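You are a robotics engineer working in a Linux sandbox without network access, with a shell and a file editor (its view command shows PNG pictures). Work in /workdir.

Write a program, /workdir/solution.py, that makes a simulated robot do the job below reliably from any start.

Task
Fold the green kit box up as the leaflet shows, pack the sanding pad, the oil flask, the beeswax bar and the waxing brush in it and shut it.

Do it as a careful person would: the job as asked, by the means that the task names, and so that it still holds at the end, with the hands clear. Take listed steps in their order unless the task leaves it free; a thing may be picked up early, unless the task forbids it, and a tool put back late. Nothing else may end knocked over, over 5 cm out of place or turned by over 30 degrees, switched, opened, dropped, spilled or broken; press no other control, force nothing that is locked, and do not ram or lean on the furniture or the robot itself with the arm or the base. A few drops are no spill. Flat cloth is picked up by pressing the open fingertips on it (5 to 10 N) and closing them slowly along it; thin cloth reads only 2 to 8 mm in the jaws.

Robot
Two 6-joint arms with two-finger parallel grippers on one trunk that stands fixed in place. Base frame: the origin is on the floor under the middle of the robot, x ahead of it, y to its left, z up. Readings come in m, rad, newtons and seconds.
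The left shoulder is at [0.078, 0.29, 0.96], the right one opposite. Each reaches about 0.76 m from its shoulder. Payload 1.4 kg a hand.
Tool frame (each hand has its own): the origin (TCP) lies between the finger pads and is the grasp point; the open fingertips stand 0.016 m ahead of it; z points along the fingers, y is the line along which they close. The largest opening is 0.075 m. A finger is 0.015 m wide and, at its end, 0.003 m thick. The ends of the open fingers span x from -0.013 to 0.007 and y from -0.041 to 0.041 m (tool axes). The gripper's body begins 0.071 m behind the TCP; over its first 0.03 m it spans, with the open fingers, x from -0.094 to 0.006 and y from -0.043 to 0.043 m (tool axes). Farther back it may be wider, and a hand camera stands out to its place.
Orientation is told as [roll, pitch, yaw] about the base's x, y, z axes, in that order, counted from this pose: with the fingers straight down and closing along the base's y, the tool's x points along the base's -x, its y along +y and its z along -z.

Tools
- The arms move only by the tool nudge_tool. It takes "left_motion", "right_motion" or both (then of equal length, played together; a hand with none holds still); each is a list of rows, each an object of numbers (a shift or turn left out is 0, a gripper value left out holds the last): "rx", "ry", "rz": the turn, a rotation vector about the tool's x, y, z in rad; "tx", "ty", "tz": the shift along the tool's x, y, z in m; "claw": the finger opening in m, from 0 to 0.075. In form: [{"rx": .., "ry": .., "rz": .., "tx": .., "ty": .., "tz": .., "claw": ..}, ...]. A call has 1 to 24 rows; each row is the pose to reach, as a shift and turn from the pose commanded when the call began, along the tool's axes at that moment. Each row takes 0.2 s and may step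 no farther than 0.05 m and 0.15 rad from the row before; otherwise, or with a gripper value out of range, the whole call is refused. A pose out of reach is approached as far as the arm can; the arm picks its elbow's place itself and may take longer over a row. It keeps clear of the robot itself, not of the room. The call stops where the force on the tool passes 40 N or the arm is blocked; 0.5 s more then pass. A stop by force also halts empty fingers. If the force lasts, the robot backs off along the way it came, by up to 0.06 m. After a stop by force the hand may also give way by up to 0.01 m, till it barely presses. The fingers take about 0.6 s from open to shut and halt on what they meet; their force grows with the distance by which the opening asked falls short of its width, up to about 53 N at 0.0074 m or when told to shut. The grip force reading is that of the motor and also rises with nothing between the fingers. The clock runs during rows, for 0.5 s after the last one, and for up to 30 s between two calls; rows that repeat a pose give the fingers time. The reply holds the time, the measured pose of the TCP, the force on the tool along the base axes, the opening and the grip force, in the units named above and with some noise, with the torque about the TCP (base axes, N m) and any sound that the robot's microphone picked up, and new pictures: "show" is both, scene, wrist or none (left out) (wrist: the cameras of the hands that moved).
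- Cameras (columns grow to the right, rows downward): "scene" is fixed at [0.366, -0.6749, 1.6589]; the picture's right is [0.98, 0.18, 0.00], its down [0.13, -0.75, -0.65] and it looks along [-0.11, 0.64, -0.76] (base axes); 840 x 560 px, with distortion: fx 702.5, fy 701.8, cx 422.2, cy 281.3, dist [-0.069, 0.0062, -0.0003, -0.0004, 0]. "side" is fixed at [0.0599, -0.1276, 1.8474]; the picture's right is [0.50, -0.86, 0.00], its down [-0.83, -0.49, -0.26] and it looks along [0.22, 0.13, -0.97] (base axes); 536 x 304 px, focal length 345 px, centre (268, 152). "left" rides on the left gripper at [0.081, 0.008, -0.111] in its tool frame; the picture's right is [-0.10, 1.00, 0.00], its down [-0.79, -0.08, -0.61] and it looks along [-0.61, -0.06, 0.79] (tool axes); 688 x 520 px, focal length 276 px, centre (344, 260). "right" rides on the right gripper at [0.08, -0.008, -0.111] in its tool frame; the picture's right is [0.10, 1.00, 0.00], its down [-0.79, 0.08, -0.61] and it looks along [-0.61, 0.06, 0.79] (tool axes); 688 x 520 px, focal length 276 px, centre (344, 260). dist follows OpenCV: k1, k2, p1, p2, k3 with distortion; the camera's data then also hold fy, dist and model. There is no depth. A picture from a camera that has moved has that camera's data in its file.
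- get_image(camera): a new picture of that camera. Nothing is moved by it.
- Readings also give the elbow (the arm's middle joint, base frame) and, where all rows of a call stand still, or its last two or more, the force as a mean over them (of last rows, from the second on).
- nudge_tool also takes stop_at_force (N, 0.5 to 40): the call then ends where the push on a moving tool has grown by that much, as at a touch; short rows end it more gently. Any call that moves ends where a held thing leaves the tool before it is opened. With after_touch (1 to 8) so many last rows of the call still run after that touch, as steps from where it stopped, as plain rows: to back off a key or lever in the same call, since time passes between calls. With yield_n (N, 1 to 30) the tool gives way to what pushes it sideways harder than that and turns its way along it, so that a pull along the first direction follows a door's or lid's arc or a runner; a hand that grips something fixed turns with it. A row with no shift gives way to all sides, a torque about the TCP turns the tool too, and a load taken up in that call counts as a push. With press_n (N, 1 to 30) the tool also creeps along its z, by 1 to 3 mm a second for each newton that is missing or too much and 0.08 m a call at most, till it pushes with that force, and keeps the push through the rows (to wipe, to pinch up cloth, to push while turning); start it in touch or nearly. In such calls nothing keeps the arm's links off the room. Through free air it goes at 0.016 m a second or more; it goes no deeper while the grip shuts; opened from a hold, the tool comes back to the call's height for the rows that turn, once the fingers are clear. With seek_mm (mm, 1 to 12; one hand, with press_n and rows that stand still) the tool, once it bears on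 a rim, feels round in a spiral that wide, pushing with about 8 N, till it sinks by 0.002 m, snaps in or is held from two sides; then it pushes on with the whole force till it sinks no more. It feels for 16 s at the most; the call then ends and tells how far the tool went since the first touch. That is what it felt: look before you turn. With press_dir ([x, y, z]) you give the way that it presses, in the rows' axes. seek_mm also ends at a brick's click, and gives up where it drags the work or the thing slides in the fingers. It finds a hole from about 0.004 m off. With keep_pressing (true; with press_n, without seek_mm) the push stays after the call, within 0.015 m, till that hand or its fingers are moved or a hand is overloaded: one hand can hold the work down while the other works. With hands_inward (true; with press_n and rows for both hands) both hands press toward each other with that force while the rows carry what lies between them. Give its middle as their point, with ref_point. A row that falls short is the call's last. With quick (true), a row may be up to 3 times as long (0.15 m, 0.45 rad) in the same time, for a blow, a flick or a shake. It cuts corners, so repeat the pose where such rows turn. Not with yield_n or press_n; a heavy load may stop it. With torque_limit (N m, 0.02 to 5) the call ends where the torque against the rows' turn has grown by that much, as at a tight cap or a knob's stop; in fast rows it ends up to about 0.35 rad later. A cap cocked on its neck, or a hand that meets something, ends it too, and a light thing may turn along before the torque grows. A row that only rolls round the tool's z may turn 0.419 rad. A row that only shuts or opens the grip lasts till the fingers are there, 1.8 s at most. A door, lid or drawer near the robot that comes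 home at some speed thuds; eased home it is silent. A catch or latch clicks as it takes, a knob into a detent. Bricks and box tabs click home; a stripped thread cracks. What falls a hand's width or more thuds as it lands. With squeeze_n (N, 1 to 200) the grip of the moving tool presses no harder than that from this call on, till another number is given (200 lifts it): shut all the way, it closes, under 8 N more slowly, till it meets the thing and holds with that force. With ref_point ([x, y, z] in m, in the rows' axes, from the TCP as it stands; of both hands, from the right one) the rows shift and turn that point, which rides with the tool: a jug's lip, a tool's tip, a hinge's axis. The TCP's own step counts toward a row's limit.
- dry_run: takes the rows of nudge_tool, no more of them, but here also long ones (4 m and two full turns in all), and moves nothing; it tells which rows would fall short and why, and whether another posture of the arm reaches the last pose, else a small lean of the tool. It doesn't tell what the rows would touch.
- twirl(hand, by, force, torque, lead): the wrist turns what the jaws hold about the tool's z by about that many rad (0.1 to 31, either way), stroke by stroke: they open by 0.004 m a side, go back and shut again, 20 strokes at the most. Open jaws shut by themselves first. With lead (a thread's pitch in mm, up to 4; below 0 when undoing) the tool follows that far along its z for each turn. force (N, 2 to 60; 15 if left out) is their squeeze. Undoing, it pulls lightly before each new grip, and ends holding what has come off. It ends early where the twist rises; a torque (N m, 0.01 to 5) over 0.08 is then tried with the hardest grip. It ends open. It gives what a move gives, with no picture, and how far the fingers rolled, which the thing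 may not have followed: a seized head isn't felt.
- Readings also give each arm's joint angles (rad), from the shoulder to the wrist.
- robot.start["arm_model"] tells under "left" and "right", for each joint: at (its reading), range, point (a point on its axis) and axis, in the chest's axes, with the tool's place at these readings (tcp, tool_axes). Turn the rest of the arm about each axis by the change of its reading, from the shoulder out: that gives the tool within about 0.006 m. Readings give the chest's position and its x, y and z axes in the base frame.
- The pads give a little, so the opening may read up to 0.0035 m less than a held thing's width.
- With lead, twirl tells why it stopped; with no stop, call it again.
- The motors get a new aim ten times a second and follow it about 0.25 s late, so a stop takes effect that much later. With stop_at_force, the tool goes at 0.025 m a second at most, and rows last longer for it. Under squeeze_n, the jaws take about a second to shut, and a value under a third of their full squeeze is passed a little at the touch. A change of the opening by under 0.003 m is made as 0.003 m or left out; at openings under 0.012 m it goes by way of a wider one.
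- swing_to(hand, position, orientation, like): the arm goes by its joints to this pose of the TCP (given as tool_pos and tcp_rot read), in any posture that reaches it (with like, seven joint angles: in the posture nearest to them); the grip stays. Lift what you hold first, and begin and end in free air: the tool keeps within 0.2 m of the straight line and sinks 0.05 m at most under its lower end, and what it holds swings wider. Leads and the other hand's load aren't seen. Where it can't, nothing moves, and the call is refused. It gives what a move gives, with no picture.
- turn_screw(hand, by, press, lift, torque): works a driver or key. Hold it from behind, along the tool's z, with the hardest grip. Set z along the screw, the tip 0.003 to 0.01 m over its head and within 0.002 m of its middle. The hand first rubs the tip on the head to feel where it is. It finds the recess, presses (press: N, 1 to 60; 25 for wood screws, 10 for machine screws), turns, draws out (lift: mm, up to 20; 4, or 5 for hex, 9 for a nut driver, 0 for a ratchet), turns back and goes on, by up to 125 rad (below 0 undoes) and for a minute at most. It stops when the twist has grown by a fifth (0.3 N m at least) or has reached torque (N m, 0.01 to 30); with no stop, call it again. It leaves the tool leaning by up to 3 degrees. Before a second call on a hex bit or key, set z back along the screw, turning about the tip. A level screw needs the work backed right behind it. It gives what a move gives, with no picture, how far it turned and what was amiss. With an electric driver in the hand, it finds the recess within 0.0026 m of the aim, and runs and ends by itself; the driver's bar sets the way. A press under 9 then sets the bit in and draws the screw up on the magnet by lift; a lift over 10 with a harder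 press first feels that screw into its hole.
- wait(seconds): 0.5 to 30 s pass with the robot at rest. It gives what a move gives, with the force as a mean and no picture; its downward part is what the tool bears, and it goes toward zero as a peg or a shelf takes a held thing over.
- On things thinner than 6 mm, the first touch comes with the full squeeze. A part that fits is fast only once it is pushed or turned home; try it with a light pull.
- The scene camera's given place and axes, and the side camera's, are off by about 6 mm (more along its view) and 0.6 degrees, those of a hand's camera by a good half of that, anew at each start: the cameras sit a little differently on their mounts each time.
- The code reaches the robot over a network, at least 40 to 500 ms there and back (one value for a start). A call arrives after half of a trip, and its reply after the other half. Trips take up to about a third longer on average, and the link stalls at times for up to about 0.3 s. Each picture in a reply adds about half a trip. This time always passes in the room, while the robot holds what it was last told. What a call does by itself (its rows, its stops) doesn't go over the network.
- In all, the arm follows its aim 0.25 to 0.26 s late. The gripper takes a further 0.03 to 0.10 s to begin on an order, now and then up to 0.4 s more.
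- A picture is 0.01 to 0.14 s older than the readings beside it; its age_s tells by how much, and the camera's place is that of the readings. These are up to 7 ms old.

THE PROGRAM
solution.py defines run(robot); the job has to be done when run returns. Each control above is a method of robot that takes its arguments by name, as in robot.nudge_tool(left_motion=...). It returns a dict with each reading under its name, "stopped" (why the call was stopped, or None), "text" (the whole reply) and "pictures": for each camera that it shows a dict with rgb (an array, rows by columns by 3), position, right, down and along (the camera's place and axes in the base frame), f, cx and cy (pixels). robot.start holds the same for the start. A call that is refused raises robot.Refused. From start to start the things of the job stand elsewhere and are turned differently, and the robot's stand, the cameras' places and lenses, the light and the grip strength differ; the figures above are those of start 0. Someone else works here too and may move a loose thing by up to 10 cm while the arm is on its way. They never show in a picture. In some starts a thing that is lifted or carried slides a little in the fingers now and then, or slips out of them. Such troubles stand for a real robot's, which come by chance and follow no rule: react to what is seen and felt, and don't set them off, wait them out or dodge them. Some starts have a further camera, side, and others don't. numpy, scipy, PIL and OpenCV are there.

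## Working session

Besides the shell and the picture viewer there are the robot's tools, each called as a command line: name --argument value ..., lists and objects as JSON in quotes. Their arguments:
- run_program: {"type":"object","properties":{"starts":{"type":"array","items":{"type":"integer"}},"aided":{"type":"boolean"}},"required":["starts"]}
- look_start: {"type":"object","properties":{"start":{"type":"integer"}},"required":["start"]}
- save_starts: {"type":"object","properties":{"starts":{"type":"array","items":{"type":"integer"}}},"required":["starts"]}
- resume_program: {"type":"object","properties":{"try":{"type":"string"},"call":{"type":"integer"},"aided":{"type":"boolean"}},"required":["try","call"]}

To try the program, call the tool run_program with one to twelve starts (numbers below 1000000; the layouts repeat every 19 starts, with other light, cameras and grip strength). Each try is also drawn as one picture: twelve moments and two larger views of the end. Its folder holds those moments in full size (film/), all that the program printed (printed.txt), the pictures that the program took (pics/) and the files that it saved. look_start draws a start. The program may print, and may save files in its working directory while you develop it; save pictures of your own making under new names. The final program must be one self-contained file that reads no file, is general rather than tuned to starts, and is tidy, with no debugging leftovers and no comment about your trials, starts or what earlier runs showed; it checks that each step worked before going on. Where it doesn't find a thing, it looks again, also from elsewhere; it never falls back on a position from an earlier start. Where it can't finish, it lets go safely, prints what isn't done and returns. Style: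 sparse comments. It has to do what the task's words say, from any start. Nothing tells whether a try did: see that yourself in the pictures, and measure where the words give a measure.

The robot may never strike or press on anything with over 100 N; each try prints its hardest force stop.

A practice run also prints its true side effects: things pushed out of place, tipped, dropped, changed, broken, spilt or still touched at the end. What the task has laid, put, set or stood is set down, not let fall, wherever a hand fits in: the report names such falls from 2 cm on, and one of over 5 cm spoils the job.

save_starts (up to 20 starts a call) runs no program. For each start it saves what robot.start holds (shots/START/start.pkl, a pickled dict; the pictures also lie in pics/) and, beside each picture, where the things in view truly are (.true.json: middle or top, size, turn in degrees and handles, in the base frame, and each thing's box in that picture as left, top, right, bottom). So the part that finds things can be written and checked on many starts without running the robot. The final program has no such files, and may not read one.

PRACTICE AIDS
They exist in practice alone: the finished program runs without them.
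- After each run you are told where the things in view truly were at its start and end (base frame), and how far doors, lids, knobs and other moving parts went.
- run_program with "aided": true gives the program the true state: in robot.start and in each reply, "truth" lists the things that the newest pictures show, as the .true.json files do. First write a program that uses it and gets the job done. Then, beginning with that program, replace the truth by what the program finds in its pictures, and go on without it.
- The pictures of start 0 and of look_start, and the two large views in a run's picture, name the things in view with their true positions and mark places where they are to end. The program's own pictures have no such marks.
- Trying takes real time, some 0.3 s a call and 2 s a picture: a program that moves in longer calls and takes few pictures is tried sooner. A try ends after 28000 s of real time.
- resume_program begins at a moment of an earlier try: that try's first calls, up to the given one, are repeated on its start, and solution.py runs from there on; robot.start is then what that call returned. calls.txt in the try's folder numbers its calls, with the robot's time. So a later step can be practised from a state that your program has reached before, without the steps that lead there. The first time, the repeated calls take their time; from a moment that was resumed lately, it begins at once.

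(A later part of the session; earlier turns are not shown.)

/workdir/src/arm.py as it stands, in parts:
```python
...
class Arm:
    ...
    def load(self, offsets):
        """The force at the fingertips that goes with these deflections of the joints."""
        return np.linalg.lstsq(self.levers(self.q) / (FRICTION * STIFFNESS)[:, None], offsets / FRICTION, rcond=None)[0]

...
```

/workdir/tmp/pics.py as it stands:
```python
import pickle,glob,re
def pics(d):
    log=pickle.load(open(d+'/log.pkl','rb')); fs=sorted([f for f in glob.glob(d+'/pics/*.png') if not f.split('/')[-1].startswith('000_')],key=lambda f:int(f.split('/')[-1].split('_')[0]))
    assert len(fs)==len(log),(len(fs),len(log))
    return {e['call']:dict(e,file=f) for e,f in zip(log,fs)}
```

```bash
cd /workdir && cat src/pack.py
```

```text
# ---------------------------------------------------------------- packing
ROOM = np.array([(-0.085, -0.072), (0.085, 0.06)])  # of the tray's floor, clear of where the wings and the flap come down
BERTHS = [(x, y) for y in (0.022, -0.031) for x in (0.04, -0.04)]
SQUEEZE = 28


def corners(name, F):
    return apply(F, list(product(*zip(ITEMS[name].low, ITEMS[name].high))))


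def is_packed(rig, name):
    p = apply(inv(rig.box.pose), corners(name, rig.items[name]))[:, :2]
    return (p > ROOM[0]).all() and (p < ROOM[1]).all()


def filling(name, F):
    """The item as spheres."""
    item = ITEMS[name]
    pts = list(product(np.linspace(-1, 1, 5) * (item.high[0] - 0.008), np.linspace(-1, 1, 3) * (item.high[1] - 0.008), [0.01]))
    return np.c_[apply(F, pts), np.full(len(pts), 0.009)]


def berths(rig, name):
    """Free places in the tray, each with a dislike: those of two rows of two, else any other, else on top of the rest."""
    floor = rig.box.pose @ frame(p=CARD * EZ)
    rows = [(-20 * y, floor @ frame(p=(x, y, 0))) for x, y in BERTHS]
    others = [(2.0, floor @ frame(turn(EZ, yaw), (x, y, 0))) for x, y, yaw in product(np.linspace(-0.06, 0.06, 7), np.linspace(-0.045, 0.035, 6), (0, 90))]
    for places in (rows, others):
        places = [(dislike, F) for dislike, F in places if rig.item_gaps(filling(name, F)).min() > 0.001
                  and (np.abs(apply(inv(floor), corners(name, F))[:, :2] - ROOM.mean(0)) < np.diff(ROOM, axis=0) / 2 - 0.004).all()]
        if places:
            return places[:8]
    return [(0.0, F @ frame(p=ITEMS[under].height * EZ)) for under, F in rig.items.items() if under != name and is_packed(rig, under)]


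def way_stations(rig):
    """Free places on the table."""
    wall, places = rig.leaflet[0, 3], []
    for x, y in product(np.arange(wall - DEPTH + 0.06, wall - 0.05, 0.04), np.arange(rig.span[0], rig.span[1] - 0.04, 0.04)):
        column = np.array([(x, y, TABLE + z, 0.04) for z in np.arange(0.01, 0.15, 0.03)])
        if min(rig.box.gaps(column).min(), rig.item_gaps(column).min()) > 0.015:
            places += [frame(turn(EZ, yaw), (x, y, TABLE)) for yaw in range(0, 180, 45)]
    return places


def grip_pose(name, grip):
    """The hand's pose in the item's frame, and the item's width between the jaws."""
    item, (yaw, pitch, roll) = ITEMS[name], grip
    width, middle = (item.width, item.middle) if yaw % 180 == 0 else (item.length, 0.0)
    T = at_point(turn(EZ, yaw) @ DOWN @ turn(EY, pitch) @ turn(EX, roll), (middle, 0, 0.01), (-0.001, 0, 0.008))
    return shifted(T, EZ * (0.003 - apply(T, finger_points(width + 0.008, 0))[:, 2].min())), width


def taking(name, F, grip, lift=0.0, room=0.022):
    T, width = grip_pose(name, grip)
    return Step(shifted(F @ T, lift * EZ), min(OPEN, width + room), exempt=0.012)


def leaving(name, hand, grip, place, lift=0.0, slip=0.0):
    """Where the reach asks for it, the hand leans toward its arm, and the item comes down on an edge."""
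    G, flip, lean = place
    own, width = grip_pose(name, grip)
    own = shifted(own, -slip * EX)
    F = frame(turn(unit(np.cross(EZ, BASES[hand] - G[:3, 3])), lean) @ G[:3, :3] @ turn(EZ, flip), G[:3, 3])
    lowest = min(corners(name, F)[:, 2].min(), apply(F @ own, finger_points(width + 0.008, 0))[:, 2].min() - 0.002)
    return Step(shifted(F @ own, (G[2, 3] - lowest + lift) * EZ), min(OPEN, width + 0.01), exempt=0.012, spare=0.005)


class Porter:
    """Weighs the ways to carry an item. A plan is a hand, its grip and a place."""

    def __init__(self, rig, name):
        self.rig, self.name = rig, name
        self.rivals = {hand: rig.swept(other(hand), [Step(home_pose(other(hand)))]) for hand in HANDS}
        self.across = [((pitch / 25) ** 2 + (roll / 4.5) ** 2 + rig.tries * rig.dice.random(), (yaw, pitch, roll))
                       for yaw, pitch, roll in product((0, 180), (0, 12, -12, 22, -22, 30, -30, -40), (0, 10, -10))]
        self.lengthwise = [(10 + (pitch / 25) ** 2 + rig.tries * rig.dice.random(), (yaw, pitch, 0))
                           for yaw, pitch in product((90, 270), (0, 15, -15, 30, -30, 40, -40, -50, -60)) if ITEMS[name].length < 0.069]

    def setting(self, places):
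        """Gives for a hand and its grip the best of these places, and its cost."""
        options = [(dislike + (lean / 11) ** 2, (G, flip, lean)) for dislike, G in places for flip in (0, 180) for lean in (0, 13, 25)]
        return cache(lambda hand, grip: self.rig.choose(hand, options, lambda place: [leaving(self.name, hand, grip, place, lift) for lift in (0, 0.045)],
                                                        self.rivals[hand], 30))

    def is_open(self, F, grip):
        """Whether the fingers get down to the item without any card coming between them."""
        above, down = (taking(self.name, F, grip, lift) for lift in (0.08, 0.003))
        return not any(pierces(self.rig.box, [above.T, down.T], width) for width in (0, down.claw / 2, down.claw + 0.008))

    def best(self, F, grips, setting, ceiling):
        plan = None
        for hand, (dislike, grip) in product(HANDS[::-1], sorted(grips)):
            cost = dislike + self.rig.cost(hand, [taking(self.name, F, grip)], self.rivals[hand], ceiling - dislike)
            if cost < ceiling and self.is_open(F, grip) and cost + setting(hand, grip)[1] < ceiling and setting(hand, grip)[0]:
                ceiling, plan = cost + setting(hand, grip)[1], (hand, grip, setting(hand, grip)[0])
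        return ceiling, plan

    def to_tray(self):
        """The cost and the plan of getting the item into the tray, or else to where it can be taken there from."""
        rig, name = self.rig, self.name
        F, into_tray = rig.items[name], self.setting(berths(rig, name))
        cost, plan = self.best(F, self.across, into_tray, 18 + 8 * rig.tries)
        if cost > 6.5:
            level = [option for option in self.across if option[1][2] == 0]
            stations = [(self.best(G, level, into_tray, min(12, cost - 3)), G) for G in way_stations(rig)]
            stations = [(onward + 2, G) for (onward, found), G in stations if found]
            cost, plan = min((cost, plan), self.best(F, self.across + self.lengthwise, self.setting(stations), cost), key=lambda pair: pair[0])
        if plan: say(f'{plan[0][0]} carry {name}', plan[1], (apply(inv(rig.box.pose), plan[2][0][:3, 3])[:2] * 1000).round(), plan[2][1:], f'cost {cost:.1f}')
        return cost, plan

    def aside(self, goal):
        """The plan that gets the item well away from where the box is to lie."""
        box, places = self.rig.box.moved(goal), []
        for G in way_stations(self.rig):
            room = box.gaps(filling(self.name, G)).min()
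            if room > 0.03:
                places.append((max(0, 0.07 - room) / 0.015 + ((G[0, 3] - 0.38) / 0.1) ** 2, G))
        cost, plan = self.best(self.rig.items[self.name], self.across, self.setting(places), 18)
        if plan: say(f'{plan[0][0]} carry {self.name} aside', plan[1], (plan[2][0][:2, 3] * 1000).round(), plan[2][1:], f'cost {cost:.1f}')
        return plan


def draw_nearer(rig, name):
    """Hooks the shut fingers over an item that can't be gripped where it lies, and draws it toward the arm."""
    item, hand = ITEMS[name], HANDS[int(rig.items[name][1, 3] < 0)]

    def hooked(option, drawn=0.0, lift=0.0, down=0.0):
        aside, swing, lean, roll, over = option
        F = rig.items[name]
        home = deg(np.arctan2(*(BASES[hand] - F[:3, 3])[1::-1]))
        way, R = turn(EZ, home + aside) @ EX, turn(EZ, home + swing) @ turn(EY, lean) @ turn(EZ, roll) @ DOWN
        rim = (item.high[:2] / (np.abs(way @ F[:3, :2]) + 1e-6)).min() * (over > 0)
        own = (0.004 if R[2, 0] < 0 else -0.003, 0, TIP_Z - over)
        return Step(at_point(R, F[:3, 3] + (item.height + lift) * EZ + (drawn - rim) * way, own), 0.0, -down * (EZ - 0.4 * way * (drawn > 0)), own)

    def free(option):
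        path = [shifted(rig.items[name], hooked(option, drawn).T[:3, 3] - hooked(option).T[:3, 3]) for drawn in (0.03, 0.06, 0.09)]
        return all(min(rig.item_gaps(filling(name, F)).min(), rig.box.gaps(filling(name, F)).min(), F[0, 3] - rig.leaflet[0, 3] + DEPTH - 0.05) > 0 for F in path)

    options = [((aside / 20) ** 2 + (swing / 25) ** 2 + (lean / 50) ** 2 + 4 * (not over) + rig.tries * rig.dice.random(), (aside, swing, lean, roll, over))
               for aside, swing, lean, roll, over in product((0, 20, -20, 40, -40), (0, 15, -15), (20, 35, 45, 53, 61), range(0, 360, 45), (0.011, 0))]
    option, cost = rig.choose(hand, [pair for pair in options if free(pair[1])], lambda o: [hooked(o, 0, 0.02), hooked(o, 0, 0, 5), hooked(o, 0.09)])
    if option is None:
        raise Setback(f'no way to get at the {name}')
    say(f'{hand[0]} draw {name}', option, f'cost {cost:.1f}')
    rig.worker = hand
    rig.park(other(hand))
    rig.travel(hand, hooked(option, 0, 0.03).T, 0.0)
    see_items(rig, hand, [name], 3.5)
    rig.follow(hand, [hooked(option, 0, lift) for lift in (0.02, 0.008, 0.003)], limit=2)
    rig.send({hand: [hooked(option, 0, 0, down) for down in (2, 4, 5)] + [hooked(option, drawn, 0, 5) for drawn in np.arange(0.005, 0.091, 0.007)]})
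    rig.trace(hand, hooked(option, 0.09))
    rig.ease(hand, [hooked(option, 0.088, lift) for lift in (0, 0.01, 0.03, 0.05)], rows=4)
    rig.items[name] = shifted(rig.items[name], hooked(option, 0.085).T[:3, 3] - hooked(option).T[:3, 3])


def pick_up(rig, name, hand, grip):
    """Grips the item, and tells whether it lay the other way round than thought."""
    arm, item, planned = rig.arms[hand], ITEMS[name], rig.items[name]
    rig.park(other(hand))
    above = taking(name, planned, grip, 0.04)
    rig.travel(hand, above.T, above.claw)
    for lift in (0.022, None):
        seen = see_items(rig, hand, [name], 3.5).get(name)
        if seen is None and lift:
            raise Setback(f'the {name} is not where it was')
        if seen is not None:
            backward = seen[:3, 0] @ planned[:3, 0] < 0
            F = seen @ item.reversed if backward else seen
        if np.linalg.norm(F[:3, 3] - planned[:3, 3]) > 0.03 or F[:3, 0] @ planned[:3, 0] < 0.95:
            raise Setback(f'the {name} has moved')
        if lift:
            rig.follow(hand, [taking(name, F, grip, lift)] * 2, limit=3)
    rig.follow(hand, [taking(name, F, grip, lift) for lift in (0.012, 0.003, 0)], limit=2)
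    rig.trace(hand, taking(name, F, grip))
    if (tip_of(arm.pose) - tip_of(arm.goal))[2] > 0.008:
        raise Setback(f'a finger has come down on the {name}')
    rig.send({hand: [Step(arm.goal, 0.0)]}, rest=2, squeeze_n=SQUEEZE)
    rig.ease(hand, [Step(arm.goal)], rows=2)
    say('  grip', round(arm.width * 1000), arm.grip)
    if arm.width < 0.008:
        raise Setback(f'the jaws missed the {name}')
    rig.carrying = hand, apply(inv(arm.goal), filling(name, F)[1::3, :3])
    return backward


def look_past(rig, name, hand, grip, backward):
    """Looks at the box past the item in the hand. Gives by how much that lies farther along itself than the grip was meant."""
    item, picture, C = ITEMS[name], rig.pictures(hand)[0], rig.sight.camera(hand)
    F = rig.arms[hand].pose @ inv(grip_pose(name, grip)[0])
    ends = item.reversed if backward else np.eye(4)
    match = Match(picture, C, rig.box, item, F, colours(picture))
    slip = max(np.arange(-0.02, 0.021, 0.002), key=lambda slip: match.score(F @ frame(p=slip * EX) @ ends) * (1 - 20 * slip ** 2))
    slip = slip * (match.fit(F @ frame(p=slip * EX) @ ends) > 0.15 and grip[0] % 180 == 0) + ends[0, 3]
    say(f'  slip {slip * 1000:.0f} fit {match.fit(F @ frame(p=(slip - ends[0, 3]) * EX) @ ends):.2f}', rig.true_slip(name, F))
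    picture.hide(C, filling(name, F @ frame(p=slip * EX)), 0.006)
    rig.sight.loosen(0.002)
    if rig.sight.fit(picture) < 0.6 and not rig.look('scene', 'side') and find_box(rig, rig.pictures('scene', 'side') + [picture]) < 0.6:
        raise Setback('the box is not where it was')
    return slip


def set_down(rig, name, hand, grip, backward, place):
    def check():
        if arm.width < 0.008:
            raise Setback(f'the {name} has slipped out')

    arm, home = rig.arms[hand], inv(rig.box.pose) @ place[0]
    rig.send({hand: [Step(rig.raised(hand, arm.goal, height)) for height in (0.015, 0.03, 0.05)]})
    check()
    rig.travel(hand, rig.raised(hand, leaving(name, hand, grip, place).T, 0.09))
    check()
    slip = look_past(rig, name, hand, grip, backward)
    if np.abs(home[:2, 3]).max() < 0.07:
        place = rig.box.pose @ home, *place[1:]
    if np.linalg.norm((tip_of(arm.goal) - tip_of(leaving(name, hand, grip, place).T))[:2]) > 0.05:
        rig.travel(hand, rig.raised(hand, leaving(name, hand, grip, place).T, 0.09))
    steps = [Step(leaving(name, hand, grip, place, lift, slip).T) for lift in (0.055, 0.035, 0.015, 0.004, 0)]
    rig.follow(hand, [step for step in steps if arm.joints_for(step.T)[1] < -0.003] or steps[-1:], limit=3)
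    rig.trace(hand, steps[-1])
    check()
    if (tip_of(arm.pose) - tip_of(arm.goal))[2] > 0.016:
        raise Setback(f'the {name} does not go down')
    rig.carrying, rig.items[name] = None, place[0] @ frame(turn(EZ, place[1] + 180 * backward))
    rig.send({hand: [Step(arm.goal, arm.width + 0.012)]}, rest=2, squeeze_n=200)
    rig.ease(hand, [Step(rig.raised(hand, arm.goal, height)) for height in (0.012, 0.03, 0.05, 0.07)], rows=4)
    rig.wanted = None
    see_items(rig, hand, [name], 2)


def carry(rig, name, hand, grip, place):
    rig.worker = hand
    backward = pick_up(rig, name, hand, grip)
    back = rig.items[name] @ frame(turn(EZ, 180 * backward)), 0, 0
    for goal in (place, place, back, back):
        try:
            return set_down(rig, name, hand, grip, backward, goal)
        except Setback as why:
            if not rig.carrying or rig.arms[hand].width < 0.008:
                raise
            say('SETBACK', why)
            rig.ease(hand, [Step(rig.arms[hand].goal)], rows=2)
    raise Setback(f'could not set the {name} down')


def make_room(rig):
    """Puts an item aside that keeps the box from a much better place."""
    let_go(rig)
    for rig.tries in range(3):
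        rig.wanted = None
        now, trials = best_place(rig)[0], []
        for rig.wanted in ITEMS if now > 4 else ():
            trials.append((*best_place(rig), rig.wanted))
        cost, goal, rig.wanted = min(trials, key=lambda trial: trial[0], default=(now, None, None))
        plan = cost < now - 3 and goal is not None and Porter(rig, rig.wanted).aside(goal)
        if not plan:
            break
        try:
            carry(rig, rig.wanted, *plan)
        except Setback as why:
            say('SETBACK', why)
            rig.rise(rig.worker)
            find_items(rig, ITEMS)
    rig.wanted = None


def make_way(rig):
    """Draws the box away from an item that lies too near it to be gripped."""
    packed = {name: inv(rig.box.pose) @ rig.items.pop(name) for name in ITEMS if is_packed(rig, name)}
    rig.wanted = None
    try:
        square_up(rig, 30)
    finally:
        rig.items.update({name: rig.box.pose @ F for name, F in packed.items()})


def pack(rig):
    let_go(rig)
    failures, unsure, cramped = dict.fromkeys(ITEMS, 0), list(ITEMS), set()
    for _ in range(22):
        try:
            find_items(rig, unsure)
            unsure = []
            if all(is_packed(rig, name) for name in ITEMS):
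                look_down_at(rig, HANDS[int(rig.box.pose[1, 3] < 0)], rig.box.pose[:3, 3])
                see_items(rig, rig.worker, ITEMS)
            loose = [name for name in ITEMS if not is_packed(rig, name)]
            if not loose:
                return
            name = rig.wanted = min(loose, key=lambda name: (failures[name], -rig.items[name][1, 3]))
            rig.tries, unsure = failures[name], [name]
            failures[name] += 1
            cost, plan = Porter(rig, name).to_tray()
            if cost > 8 and rig.box.gaps(filling(name, rig.items[name])).min() < 0.05 and name not in cramped:
                cramped.add(name)
                make_way(rig)
            elif plan:
                carry(rig, name, *plan)
                unsure = []
            elif rig.tries or len(loose) == 1:
                draw_nearer(rig, name)
            else:
                unsure = []
        except Setback as why:
            say('SETBACK', why)
            rig.rise(rig.worker)
        rig.wanted = None
    raise Trouble('could not pack the ' + ', the '.join(name for name in ITEMS if not is_packed(rig, name)))
```

```bash
cd /workdir && awk '/MARK folded/{f=1} f' runs/052_start78/log.txt | grep -v '^   [0-9]' | cut -c1-190 | head -120
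```

```text
MARK folded 687 t 1218.8 fw=90 wt=83 iw=96 bw=15 fl=54 ls=89 lw=76 lfe=90 lbe=84 rs=89 rw=100 rfe=90 rbe=84 | 0.384 0.179 179
  688 see r
  690 see r pad [1. 1.] 2 flask [3. 2.] 1
  692 see r bar [-2. -1.] -0 brush [1. 1.] 2
r carry waxing brush (180, -22, 0) [-40. -31.] (180, 0) cost 2.2
  694 see r brush [5. 2.] 1
  697 see r brush [4. 2.] -0
  grip 27 23.4
  slip -0 fit 0.63 [ 6.   2.1 10.5]
  713 see r
r carry sanding pad (180, 30, 10) [ -49. -362.] (0, 0) cost 8.9
  715 see r pad [0. 0.] -1
  718 see r pad [1. 1.] 0
  grip 39 28.1
  slip -2 fit 0.61 [-1.1  1.   9.1]
  728 look scene side 0.88 pose [-9.6  0.4] -0.4 lw:84/76
  736 see r pad [1. 1.] 0
r carry oil flask (0, 0, 0) [-40.  22.] (0, 25) cost 4.7
  738 see r flask [2. 1.] -1
  741 see r flask [2. 1.] -1
  grip 35 23.2
  slip -0 fit 0.39 [ 0.6 -1.2  9.5]
  757 see r
r carry beeswax bar (0, -40, -10) [-131. -325.] (0, 0) cost 9.5
  759 see r bar [ 62. -11.] -3
  762 see r bar [ 64. -11.] -3
SETBACK a finger has come down on the beeswax bar
  SWING right None
  769 see r
  771 see r bar [ 42. -19.] 1
l carry sanding pad (180, -22, 0) [40. 22.] (180, 0) cost 1.3
  775 see l pad [-24. -33.] 2
  778 see l pad [-24. -34.] 0
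  grip 38 25.2
  slip 6 fit 0.68 [-37.8  -9.2   7. ]
  788 look scene side 0.05 pose [34.8  8.6] -0.5 lw:82/76
SETBACK a pose is out of reach
  slip 12 fit 0.39 [156.  221.3   6.5]
  799 look scene side 0.81 pose [ -11.  -151.4] -176.2 lw:82/76
SETBACK the left hand did not go where it was told
SETBACK the left hand did not go where it was told
  SWING left None
  809 see l
  812 see r
  814 see r
  820 see l pad [ 53. 203.] 4 tilt 180
GOAL [365.    4.6] -176.0 fw=90 wt=83 iw=96 bw=10 li=-2 fl=54 ls=89 lw=76 lfe=90 lbe=84 rs=89 rw=100 rfe=90 rbe=84 | 0.320 0.158 -174
l shift the box ('left side', 0, 0, 1) cost 0.0 reach 0.0 {}
  822 look left 0.22 [-0.9  0.7  0.2] pose [   8.  -138.4] 176.8 bw:17/10 lw:82/76
  824 look scene side 0.27 pose [   8.  -138.4] 176.8 bw:17/10 lw:82/76
  827 look scene side left 0.43 [ 0.2 -0.1 -0.1] pose [   8.  -138.4] 176.8 bw:17/10 lw:82/76
SETBACK the box is not where it was
  SWING left None
  SWING right None
  837 look scene left 0.43 [0.2 0.  0.2] pose [   8.  -138.4] 176.8 bw:17/10 lw:82/76
  SWING left None
  SWING right None
GOAL [365.  172.9] 0.0 fw=90 wt=83 iw=96 bw=10 li=-2 fl=54 ls=89 lw=76 lfe=90 lbe=84 rs=89 rw=100 rfe=90 rbe=84 | 0.320 0.158 -174
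l shift the box ('front wall', 0, 0, -1) cost 0.1 reach 0.0 {'items': 0}
  851 look left 0.85 [-0.  -0.1 -0.1] pose [-11.1   0.4] 0.4 
  860 look scene left 0.97 [ 0.9 -4.5  0.4] pose [-10.    0.1] -0.3 wt:85/81
  861 see l
  863 see l
  866 see r
  872 see l
  875 see r
  877 see r
  879 see r
  881 see r
  883 see r
  885 see r
  888 see l
  890 see l
  892 see l
  895 see r
  897 see r
  899 see r
  902 see l
  904 see l
  906 see l
TROUBLE could not find the oil flask
END 906 1588.5 fw=90 wt=81 iw=98 bw=10 li=-2 fl=54 ls=89 lw=76 lfe=90 lbe=84 rs=89 rw=100 rfe=90 rbe=84 | 0.374 0.177 180
```

```bash
cd /workdir && awk '/MARK folded/{f=1} f' runs/052_start78/log.txt | grep '^   [0-9]' | cut -c1-200 | head -12; ls runs/052_start78/pics | awk -F_ '$1>700 && $1<825' | grep png | tr '\n' ' '; cat tmp/show.py
```

```text
   695 r  err [-2.3 -2.8 -2.9] load [-0.3  0.1  1.8] w 50/50 g 0 fw=90 wt=83 iw=96 bw=15 fl=54 ls=89 lw=76 lfe=90 lbe=84 rs=89 rw=100 rfe=90 rbe=84 | 0.384 0.179 179
   696 r  err [ 3.1 -0.7  0.4] load [-0.6  0.2  1.3] w 50/50 g 0 fw=90 wt=83 iw=96 bw=15 fl=54 ls=89 lw=76 lfe=90 lbe=84 rs=89 rw=100 rfe=90 rbe=84 | 0.384 0.179 179
   698 r  err [-1.1  3.   2.2] load [-0.3 -0.2  0.1] w 50/50 g 0 fw=90 wt=83 iw=96 bw=15 fl=54 ls=89 lw=76 lfe=90 lbe=84 rs=89 rw=100 rfe=90 rbe=84 | 0.384 0.179 179
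   699 r  err [-5.6 -0.1 -3. ] load [0.2 0.2 0.8] w 50/50 g 0 fw=90 wt=83 iw=96 bw=15 fl=54 ls=89 lw=76 lfe=90 lbe=84 rs=89 rw=100 rfe=90 rbe=84 | 0.384 0.179 179
   700 r  err [ 1.3 -2.2 -0. ] load [-0.3  0.4  1.4] w 50/50 g 0 fw=90 wt=83 iw=96 bw=15 fl=54 ls=89 lw=76 lfe=90 lbe=84 rs=89 rw=100 rfe=90 rbe=84 | 0.384 0.179 179
   700 r  err [ 1.3 -2.2 -0. ] load [-0.3  0.4  1.4] w 50/50 g 0 fw=90 wt=83 iw=96 bw=15 fl=54 ls=89 lw=76 lfe=90 lbe=84 rs=89 rw=100 rfe=90 rbe=84 | 0.384 0.179 179
   706 r  err [-3.1  2.1 -1.6] load [ 0.1 -0.5  0.2] w 27/-1 g 23 fw=90 wt=83 iw=96 bw=15 fl=54 ls=89 lw=76 lfe=90 lbe=84 rs=89 rw=100 rfe=90 rbe=84 | 0.384 0.179 179
   707 r  err [-1.4 -0.2  0.1] load [-0.  -0.3  0.2] w 27/-1 g 23 fw=90 wt=83 iw=96 bw=15 fl=54 ls=89 lw=76 lfe=90 lbe=84 rs=89 rw=100 rfe=90 rbe=84 | 0.384 0.179 179
   708 r  err [ 0.9 -0.4  0.2] load [ 0.1  0.1 -0.1] w 27/-1 g 23 fw=90 wt=83 iw=96 bw=15 fl=54 ls=89 lw=76 lfe=90 lbe=84 rs=89 rw=100 rfe=90 rbe=84 | 0.384 0.179 179
   709 r  err [-0.1 -0.   0.1] load [ 0.1  0.  -0.1] w 27/-1 g 24 fw=90 wt=83 iw=96 bw=15 fl=54 ls=89 lw=76 lfe=90 lbe=84 rs=89 rw=100 rfe=90 rbe=84 | 0.384 0.179 179
   710 r  err [ 0.6 -0.9 -0.4] load [-0.1 -0.   0.2] w 27/-1 g 23 fw=90 wt=83 iw=96 bw=15 fl=54 ls=89 lw=76 lfe=90 lbe=84 rs=89 rw=100 rfe=90 rbe=84 | 0.384 0.179 179
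   710 r  err [ 0.6 -0.9 -0.4] load [-0.1 -0.   0.2] w 27/-1 g 23 fw=90 wt=83 iw=96 bw=15 fl=54 ls=89 lw=76 lfe=90 lbe=84 rs=89 rw=100 rfe=90 rbe=84 | 0.384 0.179 179
713_right.png 714_scene.png 719_right.png 720_scene.png 722_right.png 723_scene.png 725_right.png 727_right.png 728_scene.png 730_right.png 731_right.png 733_right.png 735_right.png 737_right.png 740_right.png 748_right.png 756_right.png 758_right.png 761_right.png 770_right.png 771_scene.png 772_side.png 780_right.png 782_right.png 785_right.png 793_right.png 801_right.png 803_right.png 806_right.png 813_right.png 815_right.png 820_left.png 823_left.png import sys,cv2,numpy as np
sys.path.insert(0,'/workdir/tmp')
from pics import pics
# show.py RUN cols scale call call ...
P=pics('/workdir/runs/'+sys.argv[1]); cols=int(sys.argv[2]); sc=float(sys.argv[3]); ims=[]
for c in sys.argv[4:]:
    c,*crop=c.split(':')
    im=cv2.imread(P[int(c)]['file'] if c.isdigit() else __import__('glob').glob(f'/workdir/runs/{sys.argv[1]}/film/{c[1:]}_*')[0])
    if crop: x0,y0,x1,y1=map(int,crop[0].split(',')); im=im[y0:y1,x0:x1]
    im=cv2.resize(im,(int(688*sc),int(520*sc)),interpolation=cv2.INTER_AREA if im.shape[1]>688*sc else cv2.INTER_CUBIC)
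    im=(255*(im/255.)**0.8).astype('u1'); cv2.putText(im,c,(3,14),0,0.5,(0,255,255),1); ims.append(im)
while len(ims)%cols: ims.append(np.zeros_like(ims[0]))
cv2.imwrite('/workdir/tmp/a.png',np.vstack([np.hstack(ims[k:k+cols]) for k in range(0,len(ims),cols)]))
```

```bash
cd /workdir && cat src/survey.py src/items.py
```

```text
# ---------------------------------------------------------------- getting to know the place
ALL_CAMERAS = ('scene', 'side') + HANDS
DEPTH = 0.375  # of the table, in front of the leaflet


def find_box(rig, pictures):
    sight = rig.sight
    sight.locate([(picture, sight.camera(picture.camera)) for picture in pictures])
    return max([sight.fit(picture) for picture in sorted(pictures, key=lambda picture: picture.camera in HANDS)])


def seek_box(rig):
    rig.clear()
    for spot in ((0.4, 0.15), (0.4, 0), (0.45, 0.25)):
        if find_box(rig, rig.pictures(*ALL_CAMERAS)) > 0.6:
            return
        look_at(rig, 'left', (*spot, TABLE))
    raise Trouble('the box is not to be seen')


def find_leaflet(rig, pictures):
    """The pose of the leaflet, from the line along which table turns into paper; just behind the blank if that isn't seen."""
    cell, length = 0.004, 105
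    near = rig.box.pose[0, 3] + 0.05
    grid = np.stack(np.meshgrid(np.arange(0, 0.3, cell), np.arange(-0.45, 0.45, cell), [0], indexing='ij'), -1)[:, :, 0]
    best = (0.08, frame(turn(EY, 33), (rim(rig.box)[:, 0].max() + 0.02, rig.box.pose[1, 3], TABLE)))
    for yaw in range(-12, 13):
        F = frame(turn(EZ, yaw), (near, rig.box.pose[1, 3], TABLE))
        votes, weights = 0, 0.2
        for picture in pictures:
            uv = picture.project(rig.sight.camera(picture.camera), apply(F, grid.reshape(-1, 3))).reshape(*grid.shape[:2], 2)
            red, green, blue = (sample(picture.rgb[..., i], uv) + 5 for i in range(3))
            pale, clear = blue / np.maximum(red, green), sample(picture.clear, uv)
            weight = clear[4:] * clear[:-4] * (1 if picture.camera == 'scene' else 0.3)
            votes += weight * np.clip(np.minimum(np.log(blue[4:] / blue[:-4]), 2 * (pale[4:] - pale[:-4])), -0.1, 0.3)
            weights += weight
        score = cv2.blur(votes / weights, (length, 3), borderType=cv2.BORDER_CONSTANT) * (1 - grid[2:-2, :, 0])
        i, j = np.unravel_index(score.argmax(), score.shape)
        if score[i, j] > best[0]:
            best = score[i, j], frame(turn(EZ, yaw) @ turn(EY, 33), apply(F, grid[i + 2, j]))
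    return best[1]


def viewing(hand, target, option, aside=-0.01):
    swing, lean, roll, distance = option
    way = BASES[hand] - target
    R = turn(EZ, deg(np.arctan2(way[1], way[0])) + swing) @ turn(EY, lean) @ turn(EZ, 180 - swing + roll) @ DOWN
    return at_point(R, target, (aside, 0, distance))


def look_at(rig, hand, target, poorness=lambda C: 0.0, distances=(0.08, 0.12, 0.17)):
    """Brings the hand's camera over the target, where its view is the least poor."""
    arm, options = rig.arms[hand], []
    for option in product((0, 35, -35), (0, 17, 34, 50), (0, 40, -40, 80, -80), distances):
        T = viewing(hand, np.array(target), option, 0.02)
        if rig.reach_cost(hand, T)[0] < 3:
            effort = 4 * np.linalg.norm(T[:3, 3] - arm.pose[:3, 3]) + 0.4 * np.linalg.norm(logm(T[:3, :3].T @ arm.pose[:3, :3]))
            options.append((effort + poorness(T @ arm.camera_mount()) + rig.tries * rig.dice.random(), T))
    T, _ = rig.choose(hand, options, lambda T: [Step(T, OPEN)], rig.spheres(other(hand)), free=True)
    if T is not None:
        rig.travel(hand, T, OPEN)


def look_at_folds(rig, hand, names, before):
    """Goes to where the edges in the picture tell most about these folds, away from the places that it has looked from."""
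    box, lens, rival = rig.box, rig.sight.lenses[hand], rig.spheres(other(hand))[0]
    moved = [name for name in NAMES if set(names) & set(lineage(name))]

    def poorness(C):
        pts, _, across, owner = visible_edges(lens, C, box, moved)
        rays = (pts - C[:3, 3])[:, None] * np.linspace(0.2, 1, 9)[:, None] + C[:3, 3]
        free = gaps_between(np.c_[rays.reshape(-1, 3), np.full(rays.size // 3, 0.015)], rival).reshape(-1, 9).min(1) > 0
        shifts = edge_slopes(lens, C, box, pts, across, owner, False)[free][:, [8 + NAMES.index(name) for name in names]]
        telling = np.minimum(1, (2 * shifts) ** 2).sum(0).min()
        return 30 / (2 + telling) + sum(6 * np.exp(-(np.linalg.norm(C[:3, 3] - place) / 0.08) ** 2) for place in before)
    look_at(rig, hand, np.mean([apply(box.frames[name], PANELS[name].outline.mean(0)) for name in names], 0), poorness, (0.07, 0.11))


def inspect(rig, choices, sure=4.5):
    """Measures some folds, from further places till the pictures leave no doubt. Each choice is a list of guesses."""
    names, seen, before, hand = [name for guesses in choices for name in guesses[0]], [], [], rig.worker
    for left in (3, 2, 1, 0):
        rig.sight.loosen(0.002)
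        pictures = rig.sight.aligned(rig.pictures(hand, *([] if seen else ['scene'])), names)
        seen += pictures
        margin = min([rig.sight.decide(seen, guesses) for guesses in choices]) if seen else 0
        if margin > sure or not left:
            break
        before.append(rig.sight.camera(hand)[:3, 3])
        if left == 2 and not seen:
            seek_box(rig)
        if left == 1 and not rig.holder:
            hand = other(hand)
        look_at_folds(rig, hand, names, before)
    for picture in pictures:
        rig.sight.fit(picture)
    rig.checked(choices, margin, len(before))


def see_items(rig, hand, names, slant=1.45):
    """Notes and gives the poses of those items that the hand's camera shows well from where it is."""
    picture, found = rig.pictures(hand)[0], {}
    rig.sight.fit(picture)
    eye = rig.sight.camera(hand)[:3, 3]
    for name, (fit, pose) in spot_items(rig.sight, picture, names).items():
        packed = name in rig.items and name != rig.wanted and is_packed(rig, name)
        if fit > (0.55 if packed else 0.38) and np.linalg.norm(eye - pose[:3, 3]) < min(0.42, slant * (eye[2] - TABLE)):
            found[name] = pose @ ITEMS[name].reversed if packed and pose[:3, 0] @ rig.items[name][:3, 0] < 0 else pose
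    rig.items.update(found)
    rig.spotted(found, hand)
    return found


def look_down_at(rig, hand, spot):
    if hand != rig.worker:
        rig.park(rig.worker)
    rig.worker = hand
    look_at(rig, hand, spot, lambda C: 20 * (1 + unit(spot - C[:3, 3])[2]) + 20 * abs(C[2, 3] - TABLE - 0.26))


def find_items(rig, names):
    """Looks for the items from near by: where they last were, where the fixed cameras show them, then all over the table."""
    missing = list(names)

    def spots():
        yield from (rig.items[name][:3, 3] for name in list(missing) if name in missing and name in rig.items)
        yield np.array([0.42, -0.2, TABLE])
        for hand in HANDS:
            rig.travel(hand, home_pose(hand))
        for picture in rig.pictures('scene', 'side'):
            yield from (pose[:3, 3] for name, (_, pose) in spot_items(rig.sight, picture, list(missing)).items() if name in missing)
        yield rig.box.pose[:3, 3]
        yield from (np.array([x, y, TABLE]) for y, x in product((-0.25, -0.05, 0.15, -0.42, 0.35), (0.62, 0.3, 0.46)))

    if rig.items and missing:
        for name in see_items(rig, rig.worker, missing):
            missing.remove(name)
    for spot in spots() if missing else ():
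        look_down_at(rig, HANDS[int(spot[1] < 0.05)], spot)
        for name in see_items(rig, rig.worker, missing, 1.45 + 0.6 * (spot[0] > 0.6)):
            missing.remove(name)
        if not missing:
            return
    if missing:
        raise Trouble('could not find the ' + ', the '.join(missing))


def calibrate(rig, hand):
    """The hand looks at the blank in several postures, which shows how far its readings are off."""
    s = 1 if hand == 'left' else -1
    for spot, wish in (((0, -0.03), (0, 0, 0)), ((0, -0.08), (-50 * s, 35, -70 * s)), ((0, -0.03), (0, 35, 0)), ((0, 0), (55 * s, 35, 80 * s)), ((0, -0.03), (0, 12, 95 * s))):
        target = apply(rig.box.pose, (*spot, 0))
        options = [(((np.array(change) / (25, 10, 25, 0.03)) ** 2).sum(), np.r_[wish, 0.11] + change)
                   for change in product((0, 25, -25), (0, 10, 20), (0, 25, -25), (0, 0.04))]
        option, _ = rig.choose(hand, options, lambda o: [Step(viewing(hand, target, o), OPEN)], rig.spheres(other(hand)), 12, True)
        if option is not None:
            rig.travel(hand, viewing(hand, target, option), OPEN)
            rig.look(hand)


# ---------------------------------------------------------------- the things to pack
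def block(x0, x1, half, z0, z1):
    return np.array(list(product((x0, x1), (-half, half), (z0, z1)))) / 1000


class Item:
    """Its frame lies under its middle, x along it. Its looks are coloured blocks, drawn one over the other; the last one is sought first."""

    def __init__(self, size, looks, middle=0.0, underside=None):
        self.length, self.width, self.height = np.array(size) / 1000
        self.high = np.array([self.length / 2, self.width / 2, self.height])
        self.low = self.high * [-1, -1, 0]
        self.looks, self.middle, self.underside = looks, middle, underside
        self.reversed = frame(turn(EZ, 180), 2 * middle * EX)


ITEMS = {'sanding pad': Item((66, 40, 18), [('blue', block(-33, 33, 20, 0, 18))]),
         'oil flask': Item((71, 36, 19), [('black', block(23, 35, 6, 5, 14)), ('brown', block(-34.5, 20, 16.5, 5, 15)), ('white', block(-27.5, 12, 11, 19, 19))], -0.006,
                           Item((71, 36, 19), [('black', block(23, 35, 6, 5, 14)), ('amber', block(-34.5, 20, 16.5, 5, 17))], -0.006)),
         'beeswax bar': Item((60, 34, 18), [('yellow', block(-30, 30, 17, 0, 18))]),
         'waxing brush': Item((68, 28, 19), [('red', block(-34, 34, 14, 9, 19))])}


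def ramp(x, a, b):
    return np.clip((x - a) / (b - a), 0, 1)


def colours(picture):
    """How well each pixel matches each colour, judged against the table's wood."""
    red, green, blue = np.log(picture.rgb + 8).transpose(2, 0, 1)
    u, v, light = red - green - 0.14, blue - green + 0.12, green - 5.07
    wood = (np.hypot(u, v) < 0.12) & (light > -0.5)
    if wood.sum() > 2000:
        u, v, light = (x - np.median(x[wood]) for x in (u, v, light))
    yellow, glossy = (ramp(-v, *limits) * ramp(np.abs(u - 0.05), 0.32, 0.22) for limits in ((0.22, 0.42), (0.09, 0.17)))
    return {'blue': ramp(v, 0.26, 0.42) * ramp(-u, 0.18, 0.3),
            'yellow': glossy * cv2.dilate(cv2.blur(yellow, (3, 3)), np.ones((45, 45))),
            'red': ramp(u, 0.24, 0.44),
            'brown': ramp(u, 0.04, 0.16) * ramp(-light, 0.15, 0.45),
            'amber': ramp(u, 0.14, 0.24) * ramp(u, 0.58, 0.48) * ramp(-light, 0.3, 0.5) * ramp(-v, 0.03, 0.12),
            'white': ramp(v - u, 0.06, 0.18) * ramp(light, -0.2, 0.05) * ramp(np.hypot(u + 0.14, v - 0.13), 0.28, 0.18),
            'black': ramp(-light, 0.4, 0.8) * ramp(u, -0.45, -0.3) * ramp(v - u, 0.05, 0.2)}


def ground(box, eye, ray):
    """The frame, where the ray meets it, of what a thing seen along the ray lies on."""
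    for name in ('lid', 'back wall', 'base'):
        F = box.frames[name] @ frame(p=EZ * CARD / 2)
        point = eye + ray * ((F[:3, 3] - eye) @ F[:3, 2] + 0.012) / (ray @ F[:3, 2]) - 0.012 * F[:3, 2]
        if F[2, 2] > 0.7 and within(PANELS[name].outline, apply(inv(F), point)):
            return frame(F[:3, :3], point)
    return frame(p=eye + ray * (TABLE + 0.012 - eye[2]) / ray[2] - 0.012 * EZ)


class Match:
    """Lays an item's looks onto the part of a picture round the frame F, leaving out what the box's panels screen."""

    def __init__(self, picture, C, box, item, F, shades):
        self.picture, self.C, self.item, clear = picture, C, item, picture.clear.copy()
        for name, P in box.frames.items():
            outline = apply(P, PANELS[name].outline)
            if np.prod(apply(inv(P), [C[:3, 3], apply(F, 0.012 * EZ)])[:, 2]) < 0 and apply(inv(C), outline)[:, 2].min() > 0.01:
                cv2.fillConvexPoly(clear, np.int32(picture.project(C, outline)), 0)
        around = picture.project(C, apply(F, block(-65, 65, 65, 0, 20)))
        self.corner, end = np.clip([around.min(0), around.max(0)], 0, clear.shape[::-1]).astype(int)
        part = np.s_[self.corner[1]:end[1], self.corner[0]:end[0]]
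        self.clear, self.chief = clear[part], shades[item.looks[-1][0]][part]
        self.gains = [0 * self.clear] + [(2 * shades[colour][part] - 0.8) * self.clear for colour, _ in item.looks]

    def outlines(self, F):
        return [cv2.convexHull(np.int32(8 * (self.picture.project(self.C, apply(F, corners)) - self.corner))) for _, corners in self.item.looks]

    def drawn(self, F):
        mask = np.zeros(self.clear.shape, np.uint8)
        for i, outline in enumerate(self.outlines(F)):
            cv2.fillConvexPoly(mask, outline, i + 1, shift=3)
        return mask

    def score(self, F):
        return np.choose(self.drawn(F), self.gains).sum()

    def refined(self, F):
        for scale in (4, 4, 4, 2, 2, 1, 1, 0.5):
            F = max((F @ frame(turn(EZ, 2 * yaw), (x / 1000, y / 1000, 0)) for x, y, yaw in scale * np.vstack([np.zeros(3), np.eye(3), -np.eye(3)])), key=self.score)
        return F

    def fit(self, F):
        """How well the item fits there, from 0 to 1."""
        mask = self.drawn(F) > 0
        area = max(mask.sum(), sum(cv2.contourArea(outline) for outline in self.outlines(F)[:2]) / 64, 1)
        near, far = (cv2.dilate(np.uint8(mask), np.ones(2 * [int(np.sqrt(area) * by) + 3])) for by in (0.15, 0.5))
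        return (self.score(F) / 1.2 - 2 * self.chief[far > near].sum()) / area


def spot_items(sight, picture, names):
    """For each of these items, the best match in the picture: its fit and its pose."""
    C, shades, found = sight.camera(picture.camera), colours(picture), {}
    for name, item in [(name, ITEMS[name]) for name in names] + [(name, ITEMS[name].underside) for name in names if ITEMS[name].underside]:
        colour, corners = item.looks[-1]
        _, _, stats, centres = cv2.connectedComponentsWithStats(np.uint8(cv2.blur(shades[colour], (3, 3)) * picture.clear > 0.45))
        for size, uv in zip(stats[1:, 4], centres[1:]):
            ray = unit(picture.on_plane(C, uv, TABLE)[0] - C[:3, 3])
            if size < 20 or ray[2] > -0.3:
                continue
            F = ground(sight.box, C[:3, 3], ray)
            expected = cv2.contourArea(cv2.convexHull(np.float32(picture.project(C, apply(F, corners)))))
            if 0.3 < size / expected < 2.5 and 0.14 < F[0, 3] < 0.95 and abs(F[1, 3]) < 0.65:
                match = Match(picture, C, sight.box, item, F, shades)
                pose = match.refined(max((F @ frame(turn(EZ, yaw)) @ frame(p=-item.middle * EX) for yaw in range(0, 360, 20)), key=match.score))
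                pose = max(pose, match.refined(pose @ item.reversed), key=match.score)
                if match.fit(pose) > max(found.get(name, (0,))[0], 0.33 if item is ITEMS[name] else 0.42):
                    found[name] = match.fit(pose), pose
    return found
```

```bash
cd /workdir && awk '/MARK folded/{f=1} f' runs/052_start78/log.txt | grep '^   [0-9]' | awk '$1>=742 && $1<=770' | sed 's/fw=90 wt=83 iw=96//; s/ls=89.*rbe=84//' | cut -c1-150; python3 tmp/show.py 052_start78 3 0.6 741 747 757 759 762 769 775 778 787
```

```text
   742 r  err [ 0.7 -0.3  0.5] load [0.  0.2 1.5] w 58/58 g 0  bw=15 fl=54  | 0.384 0.179 179
   743 r  err [-0.9  0.7  0.4] load [0.2 0.1 1.8] w 58/58 g 0  bw=15 fl=54  | 0.384 0.179 179
   744 r  err [-1.8  1.8 -0.5] load [ 0.4 -0.   2.2] w 58/58 g 0  bw=15 fl=54  | 0.384 0.179 179
   744 r  err [-1.8  1.8 -0.5] load [ 0.4 -0.   2.2] w 58/58 g 0  bw=15 fl=54  | 0.384 0.179 179
   750 r  err [-2.1 -1.8 -4.2] load [ 0.2 -0.6  1.1] w 35/-1 g 24  bw=15 fl=54  | 0.384 0.179 179
   751 r  err [-0.7  1.   0.2] load [ 0.2 -0.6  0.9] w 35/-1 g 23  bw=15 fl=54  | 0.384 0.179 179
   752 r  err [-2.2 -0.8 -0.7] load [ 0.2 -0.8  1.2] w 35/-1 g 24  bw=15 fl=54  | 0.384 0.179 179
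   753 r  err [-0.8 -1.1  0.1] load [ 0.2 -0.6  1. ] w 35/-1 g 23  bw=15 fl=54  | 0.384 0.179 179
   754 r  err [-0.5 -0.8 -0.2] load [ 0.3 -0.5  0.9] w 35/-1 g 24  bw=15 fl=54  | 0.384 0.179 179
   754 r  err [-0.5 -0.8 -0.2] load [ 0.3 -0.5  0.9] w 35/-1 g 24  bw=15 fl=54  | 0.384 0.179 179
   760 r  err [ 3.7 -4.8 19.7] load [ 1.9  1.2 -4.8] w 56/56 g 0  bw=15 fl=54  | 0.346 0.166 176
   761 r  err [ 4.5 -4.5 19.3] load [ 4.2  2.1 -7.9] w 56/56 g 0  bw=15 fl=54  | 0.346 0.166 176
   763 r  err [ 3.9 -2.1 25.5] load [  5.9   2.4 -10.6] w 56/56 g 1  bw=15 fl=54  | 0.346 0.166 176
   764 r  err [ 8.8 -2.4 32.8] load [  5.4   2.2 -11.9] w 56/56 g 2  bw=15 fl=54  | 0.346 0.166 176
   765 r  err [ 9.3 -2.1 35.2] load [  5.4   2.2 -12.3] w 56/56 g 0  bw=15 fl=54  | 0.346 0.166 176
   765 r  err [ 9.3 -2.1 35.2] load [  5.4   2.2 -12.3] w 56/56 g 0  bw=15 fl=54  | 0.346 0.166 176Traceback (most recent call last):
  File "/workdir/tmp/show.py", line 8, in <module>
    im=cv2.imread(P[int(c)]['file'] if c.isdigit() else __import__('glob').glob(f'/workdir/runs/{sys.argv[1]}/film/{c[1:]}_*')[0])
                  ~^^^^^^^^
KeyError: 747
```

View /workdir/tmp/a.png

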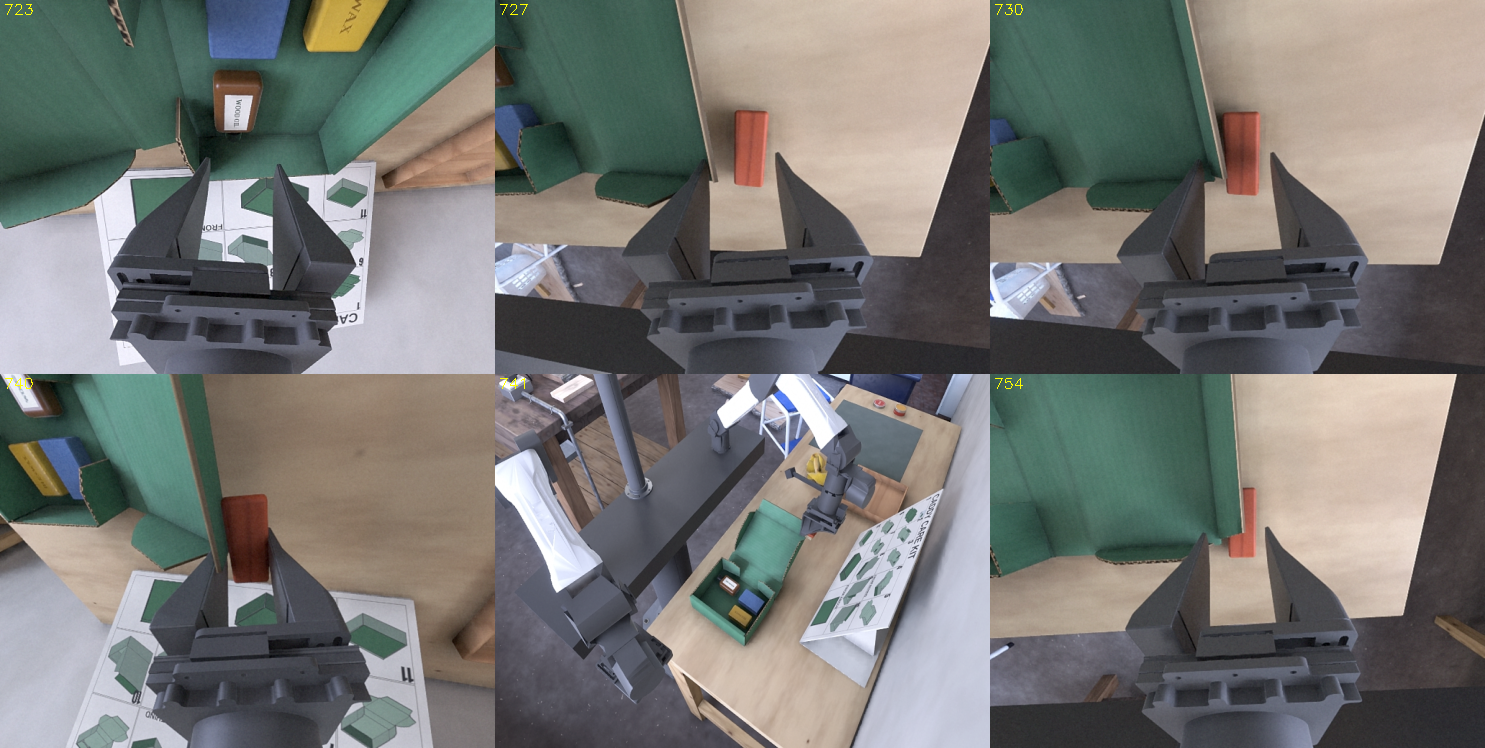

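```bash
cd /workdir && python3 - <<'E'
import sys; sys.path.insert(0,'tmp')
from pics import pics
P=pics('/workdir/runs/052_start78'); print([k for k in P if 735<k<825])
E
python3 - <<'E'
import pickle,numpy as np,sys
sys.path.insert(0,'/workdir')
np.set_printoptions(precision=3,suppress=True,linewidth=170)
rec,_=pickle.load(open('/workdir/runs/052_start78/record.pkl','rb'))
for r in rec:
    if 753<=r['call']<=759:
        t={x['name']:x for x in r['reply'].get('truth') or []}
        print(r['call'],[(h,len(v),v[0][0][:3,3],v[-1][0][:3,3],v[-1][1]) for h,v in r['rows'].items()],np.array(r['reply']['right_tool_pos']),np.array(r['reply']['right_wrist_force']),t.get('green kit box',{}).get('centre'))
E
```

```text
[736, 738, 741, 749, 757, 759, 762, 769, 771, 775, 778, 786, 787, 788, 789, 790, 797, 798, 799, 809, 812, 814, 817, 818, 820, 822, 823, 824]
753 [('right', 1, array([0.333, 0.198, 0.776]), array([0.333, 0.198, 0.776]), None)] [0.333 0.197 0.783] [0.4 0.6 1.9] [0.384, 0.179, 0.741]
754 [('right', 1, array([0.334, 0.199, 0.773]), array([0.334, 0.199, 0.773]), None)] [0.333 0.198 0.778] [-0.6 -1.2  1.5] [0.384, 0.179, 0.741]
755 [('right', 3, array([0.335, 0.2  , 0.774]), array([0.335, 0.2  , 0.774]), 0.0474)] [0.334 0.198 0.779] [-2.1 -3.   1. ] [0.384, 0.179, 0.741]
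756 [('right', 4, array([0.332, 0.199, 0.773]), array([0.331, 0.202, 0.841]), None)] [0.333 0.199 0.83 ] [ 3.5  4.3 -1.8] [0.384, 0.179, 0.741]
758 [('right', 24, array([0.332, 0.2  , 0.866]), array([ 0.645, -0.267,  0.792]), 0.056)] [ 0.647 -0.27   0.804] [-0.9 -1.7  1.6] [0.346, 0.166, 0.741]
```

```bash
cd /workdir && python3 tmp/show.py 052_start78 3 0.6 749 757 759 769 775 778 786 787 797
```

```text
(no output)
```

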